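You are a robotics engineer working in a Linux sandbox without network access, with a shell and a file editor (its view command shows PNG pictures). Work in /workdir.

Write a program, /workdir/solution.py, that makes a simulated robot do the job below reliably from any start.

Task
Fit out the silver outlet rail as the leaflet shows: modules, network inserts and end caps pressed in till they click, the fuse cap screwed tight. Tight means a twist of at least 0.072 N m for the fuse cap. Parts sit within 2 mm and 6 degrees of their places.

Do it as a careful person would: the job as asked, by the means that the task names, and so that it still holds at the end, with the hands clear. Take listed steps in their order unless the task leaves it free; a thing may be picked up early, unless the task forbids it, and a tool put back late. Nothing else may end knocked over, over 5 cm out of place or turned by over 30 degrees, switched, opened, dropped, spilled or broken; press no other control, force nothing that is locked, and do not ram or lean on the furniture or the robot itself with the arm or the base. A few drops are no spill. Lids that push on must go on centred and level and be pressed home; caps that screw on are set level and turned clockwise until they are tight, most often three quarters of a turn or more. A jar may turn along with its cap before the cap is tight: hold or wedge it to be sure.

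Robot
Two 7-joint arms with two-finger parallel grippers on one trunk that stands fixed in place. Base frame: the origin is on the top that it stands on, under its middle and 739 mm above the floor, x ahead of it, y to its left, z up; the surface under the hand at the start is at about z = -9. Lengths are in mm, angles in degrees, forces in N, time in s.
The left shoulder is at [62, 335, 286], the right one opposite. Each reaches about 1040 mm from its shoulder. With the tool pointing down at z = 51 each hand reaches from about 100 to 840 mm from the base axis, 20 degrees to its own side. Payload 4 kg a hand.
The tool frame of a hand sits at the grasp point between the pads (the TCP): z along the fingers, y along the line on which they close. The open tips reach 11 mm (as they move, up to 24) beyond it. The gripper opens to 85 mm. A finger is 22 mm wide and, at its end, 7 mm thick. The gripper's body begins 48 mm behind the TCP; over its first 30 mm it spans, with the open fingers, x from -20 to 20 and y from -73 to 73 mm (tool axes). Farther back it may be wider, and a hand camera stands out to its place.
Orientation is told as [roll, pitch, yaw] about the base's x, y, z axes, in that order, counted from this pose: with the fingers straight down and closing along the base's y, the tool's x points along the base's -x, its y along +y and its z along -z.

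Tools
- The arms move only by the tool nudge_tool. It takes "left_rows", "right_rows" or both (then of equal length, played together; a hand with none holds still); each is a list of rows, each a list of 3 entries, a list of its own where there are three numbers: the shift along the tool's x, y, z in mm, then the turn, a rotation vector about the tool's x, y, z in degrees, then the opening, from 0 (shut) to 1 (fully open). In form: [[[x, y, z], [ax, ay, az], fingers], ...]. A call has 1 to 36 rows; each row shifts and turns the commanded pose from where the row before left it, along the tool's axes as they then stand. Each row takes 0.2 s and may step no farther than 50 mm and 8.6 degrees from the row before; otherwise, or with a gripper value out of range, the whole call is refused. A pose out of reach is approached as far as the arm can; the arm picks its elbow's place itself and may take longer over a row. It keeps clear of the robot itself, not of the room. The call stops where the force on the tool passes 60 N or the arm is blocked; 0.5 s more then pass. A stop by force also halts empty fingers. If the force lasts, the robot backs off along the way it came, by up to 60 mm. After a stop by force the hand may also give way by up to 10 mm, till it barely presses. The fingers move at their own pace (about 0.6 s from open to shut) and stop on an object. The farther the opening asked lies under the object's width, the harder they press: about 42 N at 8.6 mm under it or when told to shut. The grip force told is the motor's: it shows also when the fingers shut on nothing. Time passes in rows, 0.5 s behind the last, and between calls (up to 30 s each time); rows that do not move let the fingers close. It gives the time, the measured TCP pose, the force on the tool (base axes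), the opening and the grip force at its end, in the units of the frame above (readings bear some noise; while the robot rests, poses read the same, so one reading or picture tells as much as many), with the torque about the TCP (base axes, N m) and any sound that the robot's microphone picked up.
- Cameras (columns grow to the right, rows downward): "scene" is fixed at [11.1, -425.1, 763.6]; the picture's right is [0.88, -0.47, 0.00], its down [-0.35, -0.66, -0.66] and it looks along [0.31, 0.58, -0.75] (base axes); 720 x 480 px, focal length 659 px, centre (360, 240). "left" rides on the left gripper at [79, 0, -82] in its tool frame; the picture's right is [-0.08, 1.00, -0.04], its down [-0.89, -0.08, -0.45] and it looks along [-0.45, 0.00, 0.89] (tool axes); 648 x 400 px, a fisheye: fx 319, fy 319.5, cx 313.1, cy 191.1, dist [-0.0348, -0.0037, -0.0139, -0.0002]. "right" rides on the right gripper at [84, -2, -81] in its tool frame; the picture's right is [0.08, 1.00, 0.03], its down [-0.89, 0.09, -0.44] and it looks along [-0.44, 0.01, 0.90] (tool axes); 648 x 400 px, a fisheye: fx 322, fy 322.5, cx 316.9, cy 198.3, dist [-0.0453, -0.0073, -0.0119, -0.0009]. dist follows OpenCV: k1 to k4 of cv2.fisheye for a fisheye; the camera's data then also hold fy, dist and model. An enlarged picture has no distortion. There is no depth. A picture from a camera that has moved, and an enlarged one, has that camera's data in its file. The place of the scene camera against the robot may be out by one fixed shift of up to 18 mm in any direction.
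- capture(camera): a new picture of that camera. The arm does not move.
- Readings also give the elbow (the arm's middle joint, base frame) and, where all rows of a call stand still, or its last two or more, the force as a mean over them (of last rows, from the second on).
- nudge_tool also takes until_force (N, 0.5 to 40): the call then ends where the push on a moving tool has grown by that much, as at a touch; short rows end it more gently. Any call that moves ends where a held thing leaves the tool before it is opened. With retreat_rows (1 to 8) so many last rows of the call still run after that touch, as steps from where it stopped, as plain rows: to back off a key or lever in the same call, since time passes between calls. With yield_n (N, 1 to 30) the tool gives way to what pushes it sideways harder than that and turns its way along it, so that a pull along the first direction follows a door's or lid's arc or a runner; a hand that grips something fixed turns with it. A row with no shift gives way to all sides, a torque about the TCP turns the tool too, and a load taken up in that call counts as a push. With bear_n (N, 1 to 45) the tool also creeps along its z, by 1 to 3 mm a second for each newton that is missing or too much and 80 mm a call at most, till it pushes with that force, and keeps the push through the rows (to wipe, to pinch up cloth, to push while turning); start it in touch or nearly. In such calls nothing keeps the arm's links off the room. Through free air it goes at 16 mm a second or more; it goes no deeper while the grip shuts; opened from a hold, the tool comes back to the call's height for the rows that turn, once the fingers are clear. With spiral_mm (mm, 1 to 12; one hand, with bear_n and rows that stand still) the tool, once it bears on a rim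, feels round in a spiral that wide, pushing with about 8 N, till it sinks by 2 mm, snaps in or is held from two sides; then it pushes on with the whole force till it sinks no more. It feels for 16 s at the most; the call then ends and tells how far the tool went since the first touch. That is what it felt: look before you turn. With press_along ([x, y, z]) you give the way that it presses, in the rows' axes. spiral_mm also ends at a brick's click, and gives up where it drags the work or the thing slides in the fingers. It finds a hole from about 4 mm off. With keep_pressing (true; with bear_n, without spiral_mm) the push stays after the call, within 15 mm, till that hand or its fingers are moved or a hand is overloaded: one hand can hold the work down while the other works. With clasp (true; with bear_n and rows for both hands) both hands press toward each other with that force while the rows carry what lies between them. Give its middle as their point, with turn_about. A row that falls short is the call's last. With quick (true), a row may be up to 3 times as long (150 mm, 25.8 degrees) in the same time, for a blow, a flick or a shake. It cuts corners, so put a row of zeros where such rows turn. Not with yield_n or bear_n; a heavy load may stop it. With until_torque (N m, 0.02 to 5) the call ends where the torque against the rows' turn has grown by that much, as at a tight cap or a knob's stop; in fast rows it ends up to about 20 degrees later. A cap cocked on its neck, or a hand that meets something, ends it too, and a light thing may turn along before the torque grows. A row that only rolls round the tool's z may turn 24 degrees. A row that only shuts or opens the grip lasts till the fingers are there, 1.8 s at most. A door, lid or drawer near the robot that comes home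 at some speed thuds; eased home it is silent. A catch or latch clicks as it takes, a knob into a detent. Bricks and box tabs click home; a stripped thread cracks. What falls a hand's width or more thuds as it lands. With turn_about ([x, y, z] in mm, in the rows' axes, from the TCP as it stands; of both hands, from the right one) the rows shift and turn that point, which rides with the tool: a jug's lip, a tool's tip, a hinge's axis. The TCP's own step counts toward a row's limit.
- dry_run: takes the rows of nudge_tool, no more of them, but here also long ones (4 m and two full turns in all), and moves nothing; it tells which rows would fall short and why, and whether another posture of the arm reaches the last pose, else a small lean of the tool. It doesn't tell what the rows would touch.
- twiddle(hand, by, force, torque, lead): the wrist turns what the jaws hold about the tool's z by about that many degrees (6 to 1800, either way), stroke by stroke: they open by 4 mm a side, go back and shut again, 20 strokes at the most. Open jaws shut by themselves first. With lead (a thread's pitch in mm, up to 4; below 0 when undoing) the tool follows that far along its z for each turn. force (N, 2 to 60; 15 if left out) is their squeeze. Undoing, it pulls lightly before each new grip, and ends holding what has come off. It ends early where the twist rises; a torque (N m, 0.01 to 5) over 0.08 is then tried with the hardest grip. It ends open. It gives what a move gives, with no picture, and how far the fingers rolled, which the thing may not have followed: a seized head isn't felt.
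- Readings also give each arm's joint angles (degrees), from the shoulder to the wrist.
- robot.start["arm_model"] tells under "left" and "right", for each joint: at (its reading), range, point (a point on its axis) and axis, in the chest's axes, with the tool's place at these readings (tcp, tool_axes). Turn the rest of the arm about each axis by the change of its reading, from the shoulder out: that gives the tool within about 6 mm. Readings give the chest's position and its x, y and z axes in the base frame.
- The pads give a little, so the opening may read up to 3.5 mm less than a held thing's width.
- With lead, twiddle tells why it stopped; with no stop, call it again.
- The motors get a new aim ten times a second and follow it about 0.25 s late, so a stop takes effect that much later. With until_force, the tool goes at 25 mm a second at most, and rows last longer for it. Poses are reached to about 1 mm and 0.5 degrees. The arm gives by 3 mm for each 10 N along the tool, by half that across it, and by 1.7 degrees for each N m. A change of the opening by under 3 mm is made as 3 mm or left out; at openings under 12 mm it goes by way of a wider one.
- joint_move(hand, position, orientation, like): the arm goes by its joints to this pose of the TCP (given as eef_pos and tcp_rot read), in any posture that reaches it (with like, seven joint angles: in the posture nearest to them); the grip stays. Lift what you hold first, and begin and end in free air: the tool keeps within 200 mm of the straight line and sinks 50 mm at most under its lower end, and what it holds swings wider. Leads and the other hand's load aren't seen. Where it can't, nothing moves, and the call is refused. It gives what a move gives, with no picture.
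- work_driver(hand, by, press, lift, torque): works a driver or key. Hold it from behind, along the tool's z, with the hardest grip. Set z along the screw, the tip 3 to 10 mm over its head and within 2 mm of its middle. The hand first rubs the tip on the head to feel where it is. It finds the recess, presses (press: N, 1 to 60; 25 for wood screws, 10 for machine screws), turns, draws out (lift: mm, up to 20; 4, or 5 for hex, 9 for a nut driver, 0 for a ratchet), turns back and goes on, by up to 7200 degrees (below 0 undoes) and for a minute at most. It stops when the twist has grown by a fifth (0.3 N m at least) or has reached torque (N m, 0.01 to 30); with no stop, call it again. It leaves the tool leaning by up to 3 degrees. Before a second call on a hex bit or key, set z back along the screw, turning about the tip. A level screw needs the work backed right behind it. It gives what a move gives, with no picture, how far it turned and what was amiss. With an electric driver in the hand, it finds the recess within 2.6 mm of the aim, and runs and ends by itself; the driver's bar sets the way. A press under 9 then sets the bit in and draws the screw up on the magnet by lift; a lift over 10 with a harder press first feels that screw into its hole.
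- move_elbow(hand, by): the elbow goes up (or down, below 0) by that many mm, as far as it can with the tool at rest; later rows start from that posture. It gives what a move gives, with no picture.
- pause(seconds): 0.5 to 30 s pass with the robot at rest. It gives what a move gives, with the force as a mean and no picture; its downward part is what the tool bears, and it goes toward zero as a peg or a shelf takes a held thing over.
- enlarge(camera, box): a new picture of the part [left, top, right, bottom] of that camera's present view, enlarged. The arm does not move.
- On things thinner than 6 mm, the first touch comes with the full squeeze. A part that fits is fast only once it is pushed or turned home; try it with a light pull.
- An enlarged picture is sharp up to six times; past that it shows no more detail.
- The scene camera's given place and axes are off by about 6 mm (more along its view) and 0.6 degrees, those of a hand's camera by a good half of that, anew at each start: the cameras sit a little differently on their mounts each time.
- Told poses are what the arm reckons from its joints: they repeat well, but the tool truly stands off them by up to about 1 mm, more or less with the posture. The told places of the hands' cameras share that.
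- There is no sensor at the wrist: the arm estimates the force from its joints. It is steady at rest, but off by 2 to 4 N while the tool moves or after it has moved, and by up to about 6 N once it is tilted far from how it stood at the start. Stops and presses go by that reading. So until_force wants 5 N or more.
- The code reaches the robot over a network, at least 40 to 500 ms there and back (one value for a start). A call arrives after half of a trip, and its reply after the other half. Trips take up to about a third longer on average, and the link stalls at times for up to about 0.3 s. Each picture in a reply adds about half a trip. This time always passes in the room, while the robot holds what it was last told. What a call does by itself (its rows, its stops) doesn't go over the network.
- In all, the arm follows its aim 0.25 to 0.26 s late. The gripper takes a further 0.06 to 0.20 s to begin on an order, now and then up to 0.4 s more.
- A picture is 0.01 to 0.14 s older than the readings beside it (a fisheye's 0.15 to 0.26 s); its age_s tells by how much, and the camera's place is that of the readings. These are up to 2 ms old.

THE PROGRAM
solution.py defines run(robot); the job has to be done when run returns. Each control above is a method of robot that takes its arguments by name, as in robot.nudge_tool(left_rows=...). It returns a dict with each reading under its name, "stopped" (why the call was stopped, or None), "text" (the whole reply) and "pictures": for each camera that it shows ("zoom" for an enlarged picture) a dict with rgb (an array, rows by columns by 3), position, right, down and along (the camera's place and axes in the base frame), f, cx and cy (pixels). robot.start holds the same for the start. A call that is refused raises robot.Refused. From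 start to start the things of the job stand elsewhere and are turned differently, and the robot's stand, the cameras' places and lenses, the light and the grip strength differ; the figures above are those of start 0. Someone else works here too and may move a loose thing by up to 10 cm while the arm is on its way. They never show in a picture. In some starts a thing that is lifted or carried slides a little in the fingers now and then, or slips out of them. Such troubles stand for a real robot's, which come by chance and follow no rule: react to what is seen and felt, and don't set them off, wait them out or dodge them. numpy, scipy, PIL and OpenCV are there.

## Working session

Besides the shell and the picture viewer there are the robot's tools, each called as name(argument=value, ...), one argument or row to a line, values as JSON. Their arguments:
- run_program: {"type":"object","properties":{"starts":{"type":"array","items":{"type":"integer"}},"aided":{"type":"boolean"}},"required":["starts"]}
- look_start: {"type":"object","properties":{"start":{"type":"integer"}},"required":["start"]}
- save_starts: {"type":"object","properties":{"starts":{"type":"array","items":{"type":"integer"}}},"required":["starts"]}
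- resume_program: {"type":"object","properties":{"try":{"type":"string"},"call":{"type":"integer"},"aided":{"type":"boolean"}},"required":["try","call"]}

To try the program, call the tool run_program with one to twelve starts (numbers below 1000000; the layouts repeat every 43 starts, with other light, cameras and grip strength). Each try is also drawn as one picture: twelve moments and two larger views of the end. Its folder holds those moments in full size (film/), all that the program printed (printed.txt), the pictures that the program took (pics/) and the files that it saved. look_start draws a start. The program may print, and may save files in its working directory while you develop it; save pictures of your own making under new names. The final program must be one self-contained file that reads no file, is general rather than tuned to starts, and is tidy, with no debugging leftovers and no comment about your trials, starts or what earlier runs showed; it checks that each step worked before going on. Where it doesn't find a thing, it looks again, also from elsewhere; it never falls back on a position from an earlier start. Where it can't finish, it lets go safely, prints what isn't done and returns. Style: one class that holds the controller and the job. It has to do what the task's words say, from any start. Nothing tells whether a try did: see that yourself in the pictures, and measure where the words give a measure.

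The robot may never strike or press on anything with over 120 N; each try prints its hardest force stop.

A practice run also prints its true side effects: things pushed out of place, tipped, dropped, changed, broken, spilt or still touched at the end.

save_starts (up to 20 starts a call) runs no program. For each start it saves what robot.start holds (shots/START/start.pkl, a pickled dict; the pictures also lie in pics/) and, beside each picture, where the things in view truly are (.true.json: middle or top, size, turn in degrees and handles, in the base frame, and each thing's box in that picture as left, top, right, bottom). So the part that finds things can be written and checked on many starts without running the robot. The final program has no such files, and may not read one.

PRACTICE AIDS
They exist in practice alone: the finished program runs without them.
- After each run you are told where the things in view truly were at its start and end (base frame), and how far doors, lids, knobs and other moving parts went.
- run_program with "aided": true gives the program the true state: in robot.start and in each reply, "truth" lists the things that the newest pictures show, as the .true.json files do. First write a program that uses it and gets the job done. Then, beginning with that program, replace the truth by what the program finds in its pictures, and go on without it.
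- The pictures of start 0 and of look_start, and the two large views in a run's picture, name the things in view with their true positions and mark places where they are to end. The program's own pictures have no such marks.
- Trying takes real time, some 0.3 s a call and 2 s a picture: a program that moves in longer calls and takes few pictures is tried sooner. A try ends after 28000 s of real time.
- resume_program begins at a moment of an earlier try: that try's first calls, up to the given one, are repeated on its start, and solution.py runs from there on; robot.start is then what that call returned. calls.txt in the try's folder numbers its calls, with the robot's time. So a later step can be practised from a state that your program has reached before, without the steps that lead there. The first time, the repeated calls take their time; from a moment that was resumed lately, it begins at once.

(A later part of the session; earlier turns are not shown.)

View /workdir/runs/057_start257/film.png

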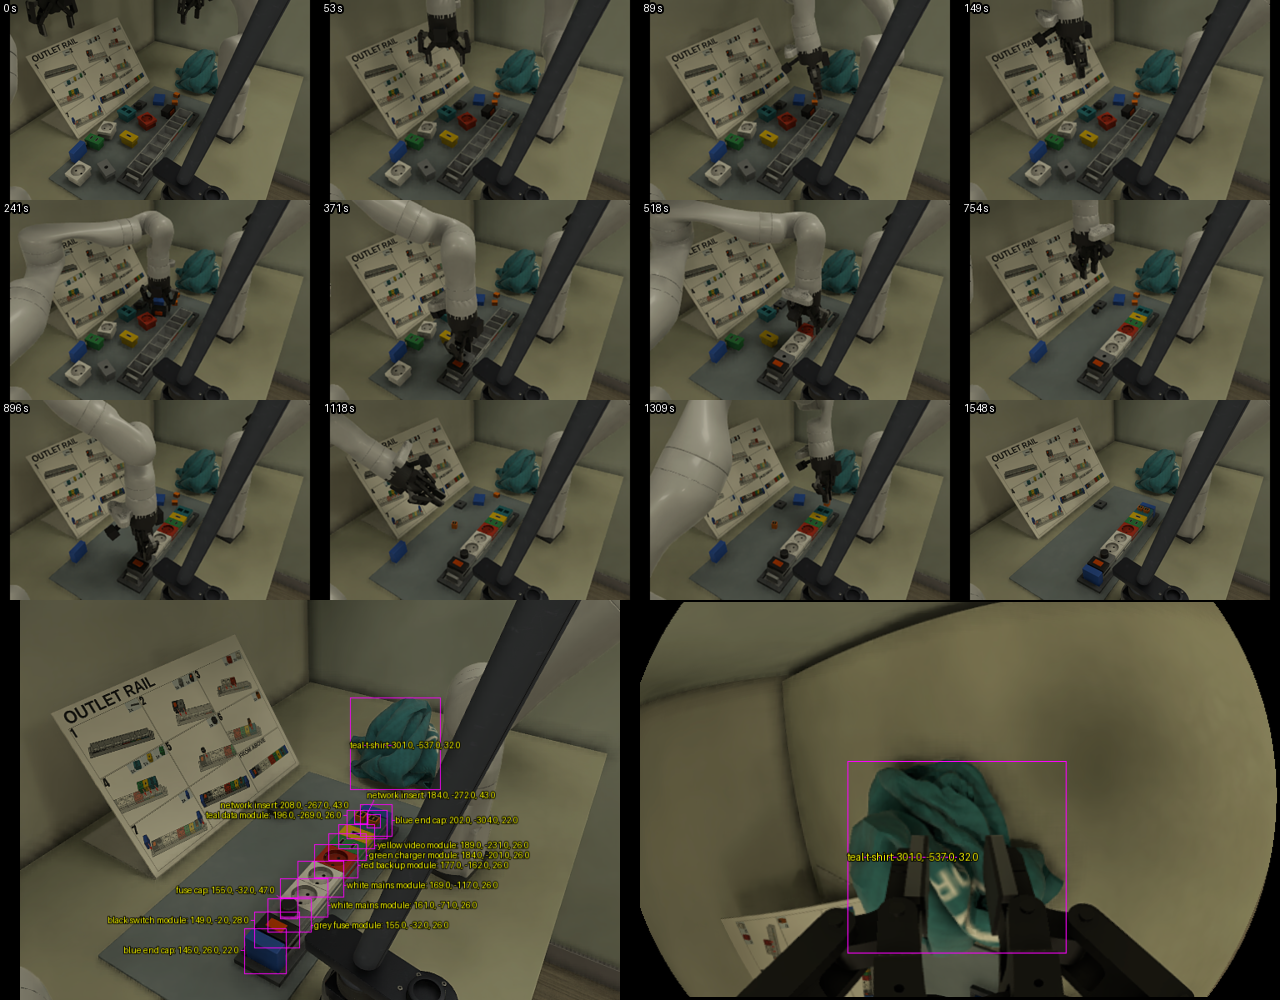

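run_program(
  starts=[259,260,261,262,292,295],
)

```text
start 259: the program ran to its end; ended at 1178 s after 539 calls; force stops 0; side effects: none; picture: runs/058_start259/film.png
truly, at the start (base frame, mm): black switch module middle [389.0, 206.0, 20.0], turned 144.0 degrees; grey fuse module middle [505.0, 363.0, 18.0], turned -180.0 degrees; white mains module middle [376.0, 133.0, 18.0], turned -9.0 degrees; white mains module middle [445.0, 68.0, 18.0], turned -116.0 degrees; red backup module middle [422.0, 323.0, 18.0], turned 140.0 degrees; green charger module middle [512.0, 242.0, 18.0], turned -70.0 degrees; yellow video module middle [351.0, 47.0, 18.0], turned -50.0 degrees; teal data module middle [454.0, 170.0, 18.0], turned 146.0 degrees; fuse cap middle [454.0, -10.0, 16.0], turned 108.0 degrees; network insert middle [465.0, 20.0, 9.0], turned -15.0 degrees; blue end cap middle [444.0, 410.0, 10.0], turned 97.0 degrees; network insert middle [403.0, -135.0, 9.0], turned 149.0 degrees; blue end cap middle [303.0, -44.0, 10.0], turned 29.0 degrees; outlet rail leaflet middle [624.0, 50.0, 127.0], turned -105.0 degrees; teal t-shirt middle [237.0, -247.0, 35.0], its own corners (two of the hem, then the upper outer ends) [[357.0, -324.0, -4.0], [232.0, -265.0, -4.0], [339.0, -194.0, -3.0], [284.0, -341.0, -5.0]], the middle of its top edge [104.0, -203.0, 4.0], 13% lying open; outlet kit board middle [361.0, 150.0, 4.0], turned -105.0 degrees
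truly, at the end (base frame, mm): black switch module middle [322.0, 309.0, 32.0], turned 75.0 degrees; grey fuse module middle [313.0, 278.0, 31.0], turned -105.0 degrees; white mains module middle [303.0, 240.0, 31.0], turned -105.0 degrees; white mains module middle [291.0, 194.0, 31.0], turned -105.0 degrees; red backup module middle [279.0, 148.0, 31.0], turned 75.0 degrees; green charger module middle [269.0, 110.0, 31.0], turned -105.0 degrees; yellow video module middle [261.0, 79.0, 31.0], turned -105.0 degrees; teal data module middle [251.0, 41.0, 31.0], turned 75.0 degrees; fuse cap middle [313.0, 278.0, 52.0], turned 109.0 degrees; network insert middle [239.0, 44.0, 48.0], turned 75.0 degrees; blue end cap middle [329.0, 336.0, 27.0], turned 75.0 degrees; network insert middle [262.0, 38.0, 48.0], turned -105.0 degrees; blue end cap middle [241.0, 6.0, 27.0], turned 75.0 degrees; teal t-shirt middle [237.0, -247.0, 35.0], its own corners (two of the hem, then the upper outer ends) [[357.0, -324.0, -4.0], [232.0, -265.0, -4.0], [339.0, -194.0, -3.0], [284.0, -341.0, -5.0]], the middle of its top edge [104.0, -203.0, 4.0], 13% lying open
white: it slipped out of the fingers
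white: it slipped out of the fingers
The rail is fitted out.

start 260: the program ran to its end; ended at 1147 s after 512 calls; force stops 0; side effects: none; picture: runs/058_start260/film.png
truly, at the start (base frame, mm): black switch module middle [388.0, 14.0, 21.0], turned -34.0 degrees; grey fuse module middle [476.0, 412.0, 17.0], turned -99.0 degrees; white mains module middle [436.0, 151.0, 24.0], turned 10.0 degrees; white mains module middle [472.0, 72.0, 24.0], turned 172.0 degrees; red backup module middle [320.0, 385.0, 24.0], turned 99.0 degrees; green charger module middle [321.0, 308.0, 24.0], turned 24.0 degrees; yellow video module middle [365.0, 196.0, 24.0], turned -42.0 degrees; teal data module middle [343.0, 74.0, 24.0], turned 167.0 degrees; fuse cap middle [456.0, 7.0, 22.0], turned -121.0 degrees; network insert middle [472.0, -62.0, 14.0], turned -163.0 degrees; blue end cap middle [425.0, 322.0, 16.0], turned 24.0 degrees; network insert middle [492.0, -79.0, 14.0], turned -97.0 degrees; blue end cap middle [407.0, -94.0, 16.0], turned 161.0 degrees; outlet rail leaflet middle [622.0, 167.0, 132.0], turned -82.0 degrees; teal t-shirt middle [371.0, -290.0, 41.0], its own corners (two of the hem, then the upper outer ends) [[512.0, -314.0, 1.0], [374.0, -308.0, 1.0], [445.0, -202.0, 2.0], [452.0, -358.0, 0.0]], the middle of its top edge [232.0, -301.0, 9.0], 13% lying open; outlet kit board middle [331.0, 124.0, 9.0], turned -82.0 degrees
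truly, at the end (base frame, mm): black switch module middle [231.0, 257.0, 38.0], turned -82.0 degrees; grey fuse module middle [236.0, 225.0, 36.0], turned 98.0 degrees; white mains module middle [241.0, 185.0, 36.0], turned 98.0 degrees; white mains module middle [248.0, 137.0, 36.0], turned 98.0 degrees; red backup module middle [255.0, 90.0, 37.0], turned 98.0 degrees; green charger module middle [261.0, 50.0, 36.0], turned -82.0 degrees; yellow video module middle [266.0, 18.0, 37.0], turned -82.0 degrees; teal data module middle [271.0, -22.0, 36.0], turned 98.0 degrees; fuse cap middle [236.0, 225.0, 58.0], turned 72.0 degrees; network insert middle [259.0, -24.0, 54.0], turned -82.0 degrees; blue end cap middle [227.0, 285.0, 32.0], turned -82.0 degrees; network insert middle [283.0, -20.0, 54.0], turned -82.0 degrees; blue end cap middle [276.0, -58.0, 32.0], turned 98.0 degrees; teal t-shirt middle [371.0, -290.0, 41.0], its own corners (two of the hem, then the upper outer ends) [[512.0, -314.0, 1.0], [374.0, -308.0, 1.0], [445.0, -202.0, 2.0], [452.0, -358.0, 0.0]], the middle of its top edge [232.0, -301.0, 9.0], 13% lying open
The rail is fitted out.

start 261: the program ran to its end; ended at 1298 s after 642 calls; force stops 0; side effects: none; picture: runs/058_start261/film.png
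truly, at the start (base frame, mm): black switch module middle [344.0, -34.0, 11.0], turned -107.0 degrees; grey fuse module middle [459.0, 331.0, 13.0], turned 74.0 degrees; white mains module middle [398.0, 30.0, 14.0], turned 172.0 degrees; white mains module middle [324.0, 46.0, 14.0], turned -103.0 degrees; red backup module middle [347.0, 278.0, 14.0], turned -103.0 degrees; green charger module middle [391.0, 342.0, 14.0], turned -87.0 degrees; yellow video module middle [402.0, 144.0, 14.0], turned -21.0 degrees; teal data module middle [466.0, 106.0, 7.0], turned 176.0 degrees; fuse cap middle [478.0, -35.0, 4.0], turned 28.0 degrees; network insert middle [346.0, -92.0, 4.0], turned -149.0 degrees; blue end cap middle [418.0, 287.0, 18.0], turned 94.0 degrees; network insert middle [250.0, -169.0, 4.0], turned -84.0 degrees; blue end cap middle [398.0, -151.0, 6.0], turned -5.0 degrees; outlet rail leaflet middle [604.0, 76.0, 123.0], turned -95.0 degrees; outlet kit board middle [313.0, 96.0, 0.0], turned -94.0 degrees; teal t-shirt middle [265.0, -317.0, 32.0], its own corners (two of the hem, then the upper outer ends) [[397.0, -370.0, -8.0], [263.0, -336.0, -8.0], [355.0, -246.0, -7.0], [329.0, -400.0, -8.0]], the middle of its top edge [126.0, -299.0, 0.0], 13% lying open
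truly, at the end (base frame, mm): black switch module middle [247.0, 238.0, 27.0], turned -94.0 degrees; grey fuse module middle [245.0, 208.0, 26.0], turned 86.0 degrees; white mains module middle [239.0, 125.0, 26.0], turned 86.0 degrees; white mains module middle [242.0, 170.0, 26.0], turned -94.0 degrees; red backup module middle [235.0, 80.0, 26.0], turned -94.0 degrees; green charger module middle [233.0, 42.0, 26.0], turned -94.0 degrees; yellow video module middle [230.0, 12.0, 26.0], turned -94.0 degrees; teal data module middle [228.0, -26.0, 26.0], turned 86.0 degrees; fuse cap middle [245.0, 208.0, 46.0], turned -66.0 degrees; network insert middle [216.0, -25.0, 42.0], turned -94.0 degrees; blue end cap middle [249.0, 265.0, 22.0], turned 86.0 degrees; network insert middle [239.0, -27.0, 42.0], turned 86.0 degrees; blue end cap middle [225.0, -60.0, 22.0], turned 86.0 degrees; teal t-shirt middle [265.0, -317.0, 31.0], its own corners (two of the hem, then the upper outer ends) [[397.0, -370.0, -8.0], [263.0, -336.0, -8.0], [355.0, -246.0, -7.0], [329.0, -400.0, -8.0]], the middle of its top edge [126.0, -299.0, 0.0], 13% lying open; rooting pot middle [356.0, 1021.0, 15.0], turned -94.0 degrees; plant cutting middle [431.0, 1016.0, 37.0], turned 116.0 degrees
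black: it is not where it was
fuse cap: it is not where it was
The rail is fitted out.

start 262: the program ran to its end; ended at 1471 s after 624 calls; force stops 0; side effects: none; picture: runs/058_start262/film.png
truly, at the start (base frame, mm): black switch module middle [369.0, -254.0, 10.0], turned 52.0 degrees; grey fuse module middle [407.0, 87.0, 12.0], turned 99.0 degrees; white mains module middle [421.0, -209.0, 12.0], turned -166.0 degrees; white mains module middle [432.0, -68.0, 12.0], turned -57.0 degrees; red backup module middle [325.0, 25.0, 12.0], turned 1.0 degrees; green charger module middle [353.0, -128.0, 12.0], turned -126.0 degrees; yellow video module middle [493.0, 1.0, 6.0], turned 175.0 degrees; teal data module middle [320.0, -197.0, 12.0], turned 152.0 degrees; fuse cap middle [411.0, -324.0, 9.0], turned -93.0 degrees; network insert middle [347.0, -310.0, 3.0], turned 58.0 degrees; blue end cap middle [426.0, 45.0, 16.0], turned 91.0 degrees; network insert middle [309.0, -313.0, 3.0], turned -86.0 degrees; blue end cap middle [413.0, -383.0, 5.0], turned 154.0 degrees; outlet rail leaflet middle [619.0, -159.0, 123.0], turned -92.0 degrees; teal t-shirt middle [294.0, -566.0, 31.0], its own corners (two of the hem, then the upper outer ends) [[429.0, -613.0, -8.0], [293.0, -584.0, -8.0], [382.0, -491.0, -7.0], [361.0, -646.0, -9.0]], the middle of its top edge [154.0, -552.0, -1.0], 13% lying open; outlet kit board middle [326.0, -150.0, -1.0], turned -92.0 degrees
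truly, at the end (base frame, mm): black switch module middle [257.0, -20.0, 25.0], turned -91.0 degrees; grey fuse module middle [256.0, -49.0, 24.0], turned 89.0 degrees; white mains module middle [254.0, -129.0, 24.0], turned -91.0 degrees; white mains module middle [255.0, -85.0, 24.0], turned -92.0 degrees; red backup module middle [253.0, -173.0, 24.0], turned -91.0 degrees; green charger module middle [253.0, -209.0, 24.0], turned -91.0 degrees; yellow video module middle [252.0, -238.0, 24.0], turned 89.0 degrees; teal data module middle [251.0, -275.0, 24.0], turned 88.0 degrees; fuse cap middle [256.0, -49.0, 43.0], turned 143.0 degrees; network insert middle [240.0, -274.0, 40.0], turned 88.0 degrees; blue end cap middle [257.0, 6.0, 20.0], turned 88.0 degrees; network insert middle [262.0, -275.0, 40.0], turned 88.0 degrees; blue end cap middle [250.0, -308.0, 20.0], turned 89.0 degrees; teal t-shirt middle [294.0, -566.0, 31.0], its own corners (two of the hem, then the upper outer ends) [[429.0, -613.0, -8.0], [293.0, -584.0, -8.0], [382.0, -491.0, -7.0], [361.0, -646.0, -9.0]], the middle of its top edge [154.0, -552.0, -1.0], 13% lying open
black: something is in the way of the fingers
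The rail is fitted out.

start 292: the program ran to its end; ended at 1256 s after 582 calls; force stops 0; side effects: none; picture: runs/058_start292/film.png
truly, at the start (base frame, mm): black switch module middle [283.0, -204.0, 22.0], turned -43.0 degrees; grey fuse module middle [260.0, -53.0, 20.0], turned 127.0 degrees; white mains module middle [232.0, 90.0, 20.0], turned 83.0 degrees; white mains module middle [294.0, -124.0, 20.0], turned -110.0 degrees; red backup module middle [372.0, -105.0, 20.0], turned 100.0 degrees; green charger module middle [243.0, 11.0, 20.0], turned 81.0 degrees; yellow video module middle [297.0, 158.0, 20.0], turned 126.0 degrees; teal data module middle [346.0, -25.0, 20.0], turned -53.0 degrees; fuse cap middle [387.0, -164.0, 17.0], turned -142.0 degrees; network insert middle [320.0, -235.0, 10.0], turned -170.0 degrees; blue end cap middle [384.0, 69.0, 10.0], turned 12.0 degrees; network insert middle [306.0, -269.0, 10.0], turned -174.0 degrees; blue end cap middle [459.0, -219.0, 6.0], turned -178.0 degrees; outlet rail leaflet middle [548.0, -31.0, 129.0], turned -78.0 degrees; teal t-shirt middle [329.0, -504.0, 37.0], its own corners (two of the hem, then the upper outer ends) [[471.0, -518.0, -2.0], [333.0, -522.0, -2.0], [397.0, -410.0, -1.0], [414.0, -566.0, -3.0]], the middle of its top edge [190.0, -524.0, 5.0], 13% lying open; outlet kit board middle [260.0, -93.0, 6.0], turned -78.0 degrees
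truly, at the end (base frame, mm): black switch module middle [153.0, 28.0, 34.0], turned -78.0 degrees; grey fuse module middle [160.0, -2.0, 33.0], turned 102.0 degrees; white mains module middle [168.0, -41.0, 33.0], turned 102.0 degrees; white mains module middle [178.0, -87.0, 33.0], turned -77.0 degrees; red backup module middle [188.0, -133.0, 33.0], turned 102.0 degrees; green charger module middle [196.0, -172.0, 33.0], turned 102.0 degrees; yellow video module middle [203.0, -202.0, 33.0], turned 102.0 degrees; teal data module middle [211.0, -241.0, 33.0], turned -78.0 degrees; fuse cap middle [160.0, -2.0, 53.0], turned -5.0 degrees; network insert middle [199.0, -244.0, 50.0], turned 102.0 degrees; blue end cap middle [147.0, 56.0, 28.0], turned 102.0 degrees; network insert middle [223.0, -238.0, 50.0], turned -78.0 degrees; blue end cap middle [218.0, -276.0, 28.0], turned -78.0 degrees; teal t-shirt middle [329.0, -504.0, 37.0], its own corners (two of the hem, then the upper outer ends) [[471.0, -518.0, -2.0], [333.0, -522.0, -2.0], [397.0, -410.0, -1.0], [414.0, -566.0, -3.0]], the middle of its top edge [190.0, -524.0, 5.0], 13% lying open
grey: the fingers did not close on it
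The rail is fitted out.

start 295: the program ran to its end; ended at 1218 s after 595 calls; force stops 0; side effects: none; picture: runs/058_start295/film.png
truly, at the start (base frame, mm): black switch module middle [254.0, -271.0, 17.0], turned 60.0 degrees; grey fuse module middle [305.0, 14.0, 20.0], turned -107.0 degrees; white mains module middle [315.0, -71.0, 20.0], turned -159.0 degrees; white mains module middle [387.0, -75.0, 20.0], turned -175.0 degrees; red backup module middle [297.0, 143.0, 20.0], turned -74.0 degrees; green charger module middle [362.0, 202.0, 20.0], turned 148.0 degrees; yellow video module middle [266.0, 237.0, 20.0], turned -22.0 degrees; teal data module middle [429.0, -2.0, 17.0], turned -96.0 degrees; fuse cap middle [352.0, -193.0, 14.0], turned -82.0 degrees; network insert middle [313.0, -228.0, 14.0], turned -49.0 degrees; blue end cap middle [438.0, 93.0, 9.0], turned 4.0 degrees; network insert middle [398.0, -268.0, 10.0], turned -52.0 degrees; blue end cap middle [431.0, -209.0, 12.0], turned 6.0 degrees; outlet rail leaflet middle [574.0, -25.0, 128.0], turned -86.0 degrees; teal t-shirt middle [290.0, -462.0, 37.0], its own corners (two of the hem, then the upper outer ends) [[428.0, -496.0, -3.0], [290.0, -480.0, -3.0], [370.0, -379.0, -2.0], [364.0, -536.0, -3.0]], the middle of its top edge [149.0, -462.0, 5.0], 13% lying open; outlet kit board middle [281.0, -45.0, 5.0], turned -86.0 degrees
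truly, at the end (base frame, mm): black switch module middle [192.0, 90.0, 34.0], turned -86.0 degrees; grey fuse module middle [194.0, 58.0, 32.0], turned -86.0 degrees; white mains module middle [197.0, 18.0, 32.0], turned 94.0 degrees; white mains module middle [200.0, -29.0, 32.0], turned 94.0 degrees; red backup module middle [204.0, -77.0, 32.0], turned -86.0 degrees; green charger module middle [207.0, -117.0, 32.0], turned 94.0 degrees; yellow video module middle [209.0, -148.0, 33.0], turned -86.0 degrees; teal data module middle [211.0, -188.0, 32.0], turned -86.0 degrees; fuse cap middle [194.0, 58.0, 53.0], turned 105.0 degrees; network insert middle [199.0, -189.0, 50.0], turned -86.0 degrees; blue end cap middle [190.0, 118.0, 28.0], turned 94.0 degrees; network insert middle [224.0, -187.0, 50.0], turned 94.0 degrees; blue end cap middle [214.0, -224.0, 28.0], turned 94.0 degrees; teal t-shirt middle [290.0, -462.0, 37.0], its own corners (two of the hem, then the upper outer ends) [[428.0, -496.0, -3.0], [290.0, -480.0, -3.0], [370.0, -379.0, -2.0], [364.0, -536.0, -3.0]], the middle of its top edge [149.0, -462.0, 5.0], 13% lying open; rooting pot middle [197.0, 876.0, 20.0], turned -86.0 degrees; plant cutting middle [273.0, 882.0, 42.0], turned 124.0 degrees
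The rail is fitted out.
```

```bash
cd /workdir && ls runs/058_start295 && grep -n -i "twiddle\|until_torque" runs/058_start295/calls.txt | cut -c1-260 | head -20; echo ----; grep -n "def screw\|def tighten\|twiddle\|until_torque\|TIGHT" solution.py; md5sum solution.py final_b.py
```

```text
calls.txt
film
film.png
pics
printed.txt
solution.py
302:302 585.8 s twiddle
305:305 597.8 s twiddle
308:308 610.0 s twiddle
312:312 623.1 s twiddle
315:315 634.9 s twiddle
318:318 647.0 s twiddle
321:321 659.0 s twiddle
324:324 671.1 s twiddle
327:327 683.2 s twiddle
331:331 696.4 s twiddle
334:334 708.5 s twiddle
337:337 720.5 s twiddle
341:341 739.9 s twiddle
345:345 754.9 s twiddle
----
1042:PAD_WIDTH, LEAST_GAP, LETTING_GO, TIGHT = 22.0, 1.3, 6.0, 0.1
2000:    def screw_tight(self, part):
2017:            self.command('twiddle', hand=hand, by=90, force=25, torque=TIGHT, lead=1)
fd2a45fedd83c5027cf2fd0636d94892  solution.py
fd2a45fedd83c5027cf2fd0636d94892  final_b.py
```

View /workdir/runs/058_start295/film.png

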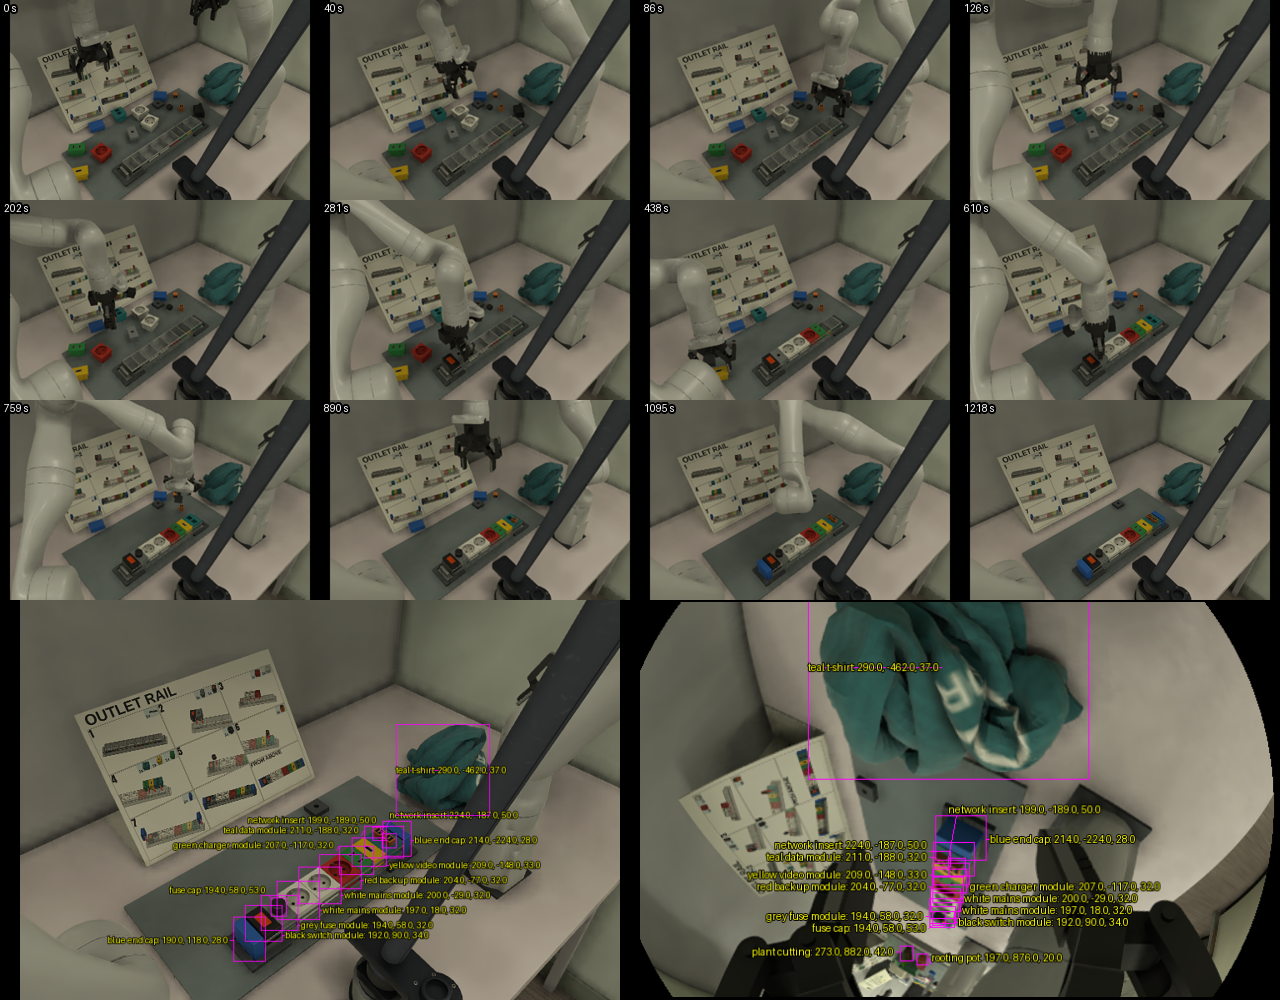

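```bash
cd /workdir && sed -n 1996,2040p solution.py; md5sum solution.py runs/057_start253/solution.py runs/058_start295/solution.py; for d in runs/057_* runs/058_*; do echo "$d: $(tr '\n' '|' < $d/printed.txt)"; done
```

```text
        self.withdraw(hand)
        if not seat.done and (not there or (seat.presses > 2 and not 0 < height < seat.stand)):
            self.unseat(part)

    def screw_tight(self, part):
        """Turns the fuse cap clockwise, a quarter of a turn at a time, until the twist has risen twice running.

        A brisk quarter turn may lift the elbow as far as a slow roll of 220 degrees would, so there is room for that.
        """
        width = 2 * part.shape.boxes[1][1][0]
        knob = apply(self.pose_of(part), Z * (11.7 * self.scale + 3.5 + tip_reach(width)))
        yaw = heading(-self.tool(self.hands()[0])[:3, 0])
        tools = [frame(knob, tool_axes(yaw + around)) for around in (0, 60, -60, 120, -120, 180)]
        hand, tool = self.come_over(part, tools, width + 10, 240)
        if self.feel(hand, tool) < 2:
            self.settle(hand, tool, Z * tip_reach(width))
            self.set_fingers(hand, width - 7)
        there, rises, level = -4.5 < self.opening(hand) - width < 2, 0, self.elbow_height(hand, tool)
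        self.set_fingers(hand, width + 10)
        for _ in range(30 * there):
            self.settle(hand, tool, Z * tip_reach(width))
            self.command('twiddle', hand=hand, by=90, force=25, torque=TIGHT, lead=1)
            rises = rises + 1 if 'rose to the torque' in self.state['text'] else 0
            if self.elbow_height(hand, tool) > level + 12:
                self.command('move_elbow', hand=hand, by=level - self.elbow_height(hand, tool))
            self.move(hand, [tool])
            spare = self.gauge(hand, self.room + self.arm(OTHER[hand]), self.carried(hand), 0)
            if rises == 2 or len(track(hand, self.joints(hand)[None], rolling(tool, 220), spare)[0]) == 0:
                break
        part.seat.done = rises == 2
        self.withdraw(hand)
        if not there:
            self.unseat(part)

    # ----- The job -----

    def advance(self, seat):
        """Takes the next step toward having a seat's part home. A part that has got lost is dealt with first."""
        part = next((part for part in self.parts if part.seat is seat), None)
        if part and part.shape.round:
            return self.screw_tight(part)
        if part:
            return self.press_home(part)
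        place = self.rail @ frame(seat.place)
        part = min((part for part in self.parts if part.kind == seat.kind and not part.seat),
fd2a45fedd83c5027cf2fd0636d94892  solution.py
fd2a45fedd83c5027cf2fd0636d94892  runs/057_start253/solution.py
fd2a45fedd83c5027cf2fd0636d94892  runs/058_start295/solution.py
runs/057_start253: black: the right arm does not get there|black: the right arm does not get there|green: it slipped out of the fingers|The rail is fitted out.|
runs/057_start254: white: the fingers did not close on it|The rail is fitted out.|
runs/057_start255: insert: it slipped out of the fingers|The rail is fitted out.|
runs/057_start256: end cap: it is not where it was|The rail is fitted out.|
runs/057_start257: grey: the fingers did not close on it|teal: the fingers did not close on it|fuse cap: it is not where it was|insert: it slipped out of the fingers|The rail is fitted out.|
runs/057_start258: fuse cap: it is not where it was|The rail is fitted out.|
runs/058_start259: white: it slipped out of the fingers|white: it slipped out of the fingers|The rail is fitted out.|
runs/058_start260: The rail is fitted out.|
runs/058_start261: black: it is not where it was|fuse cap: it is not where it was|The rail is fitted out.|
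runs/058_start262: black: something is in the way of the fingers|The rail is fitted out.|
runs/058_start292: grey: the fingers did not close on it|The rail is fitted out.|
runs/058_start295: The rail is fitted out.|
```

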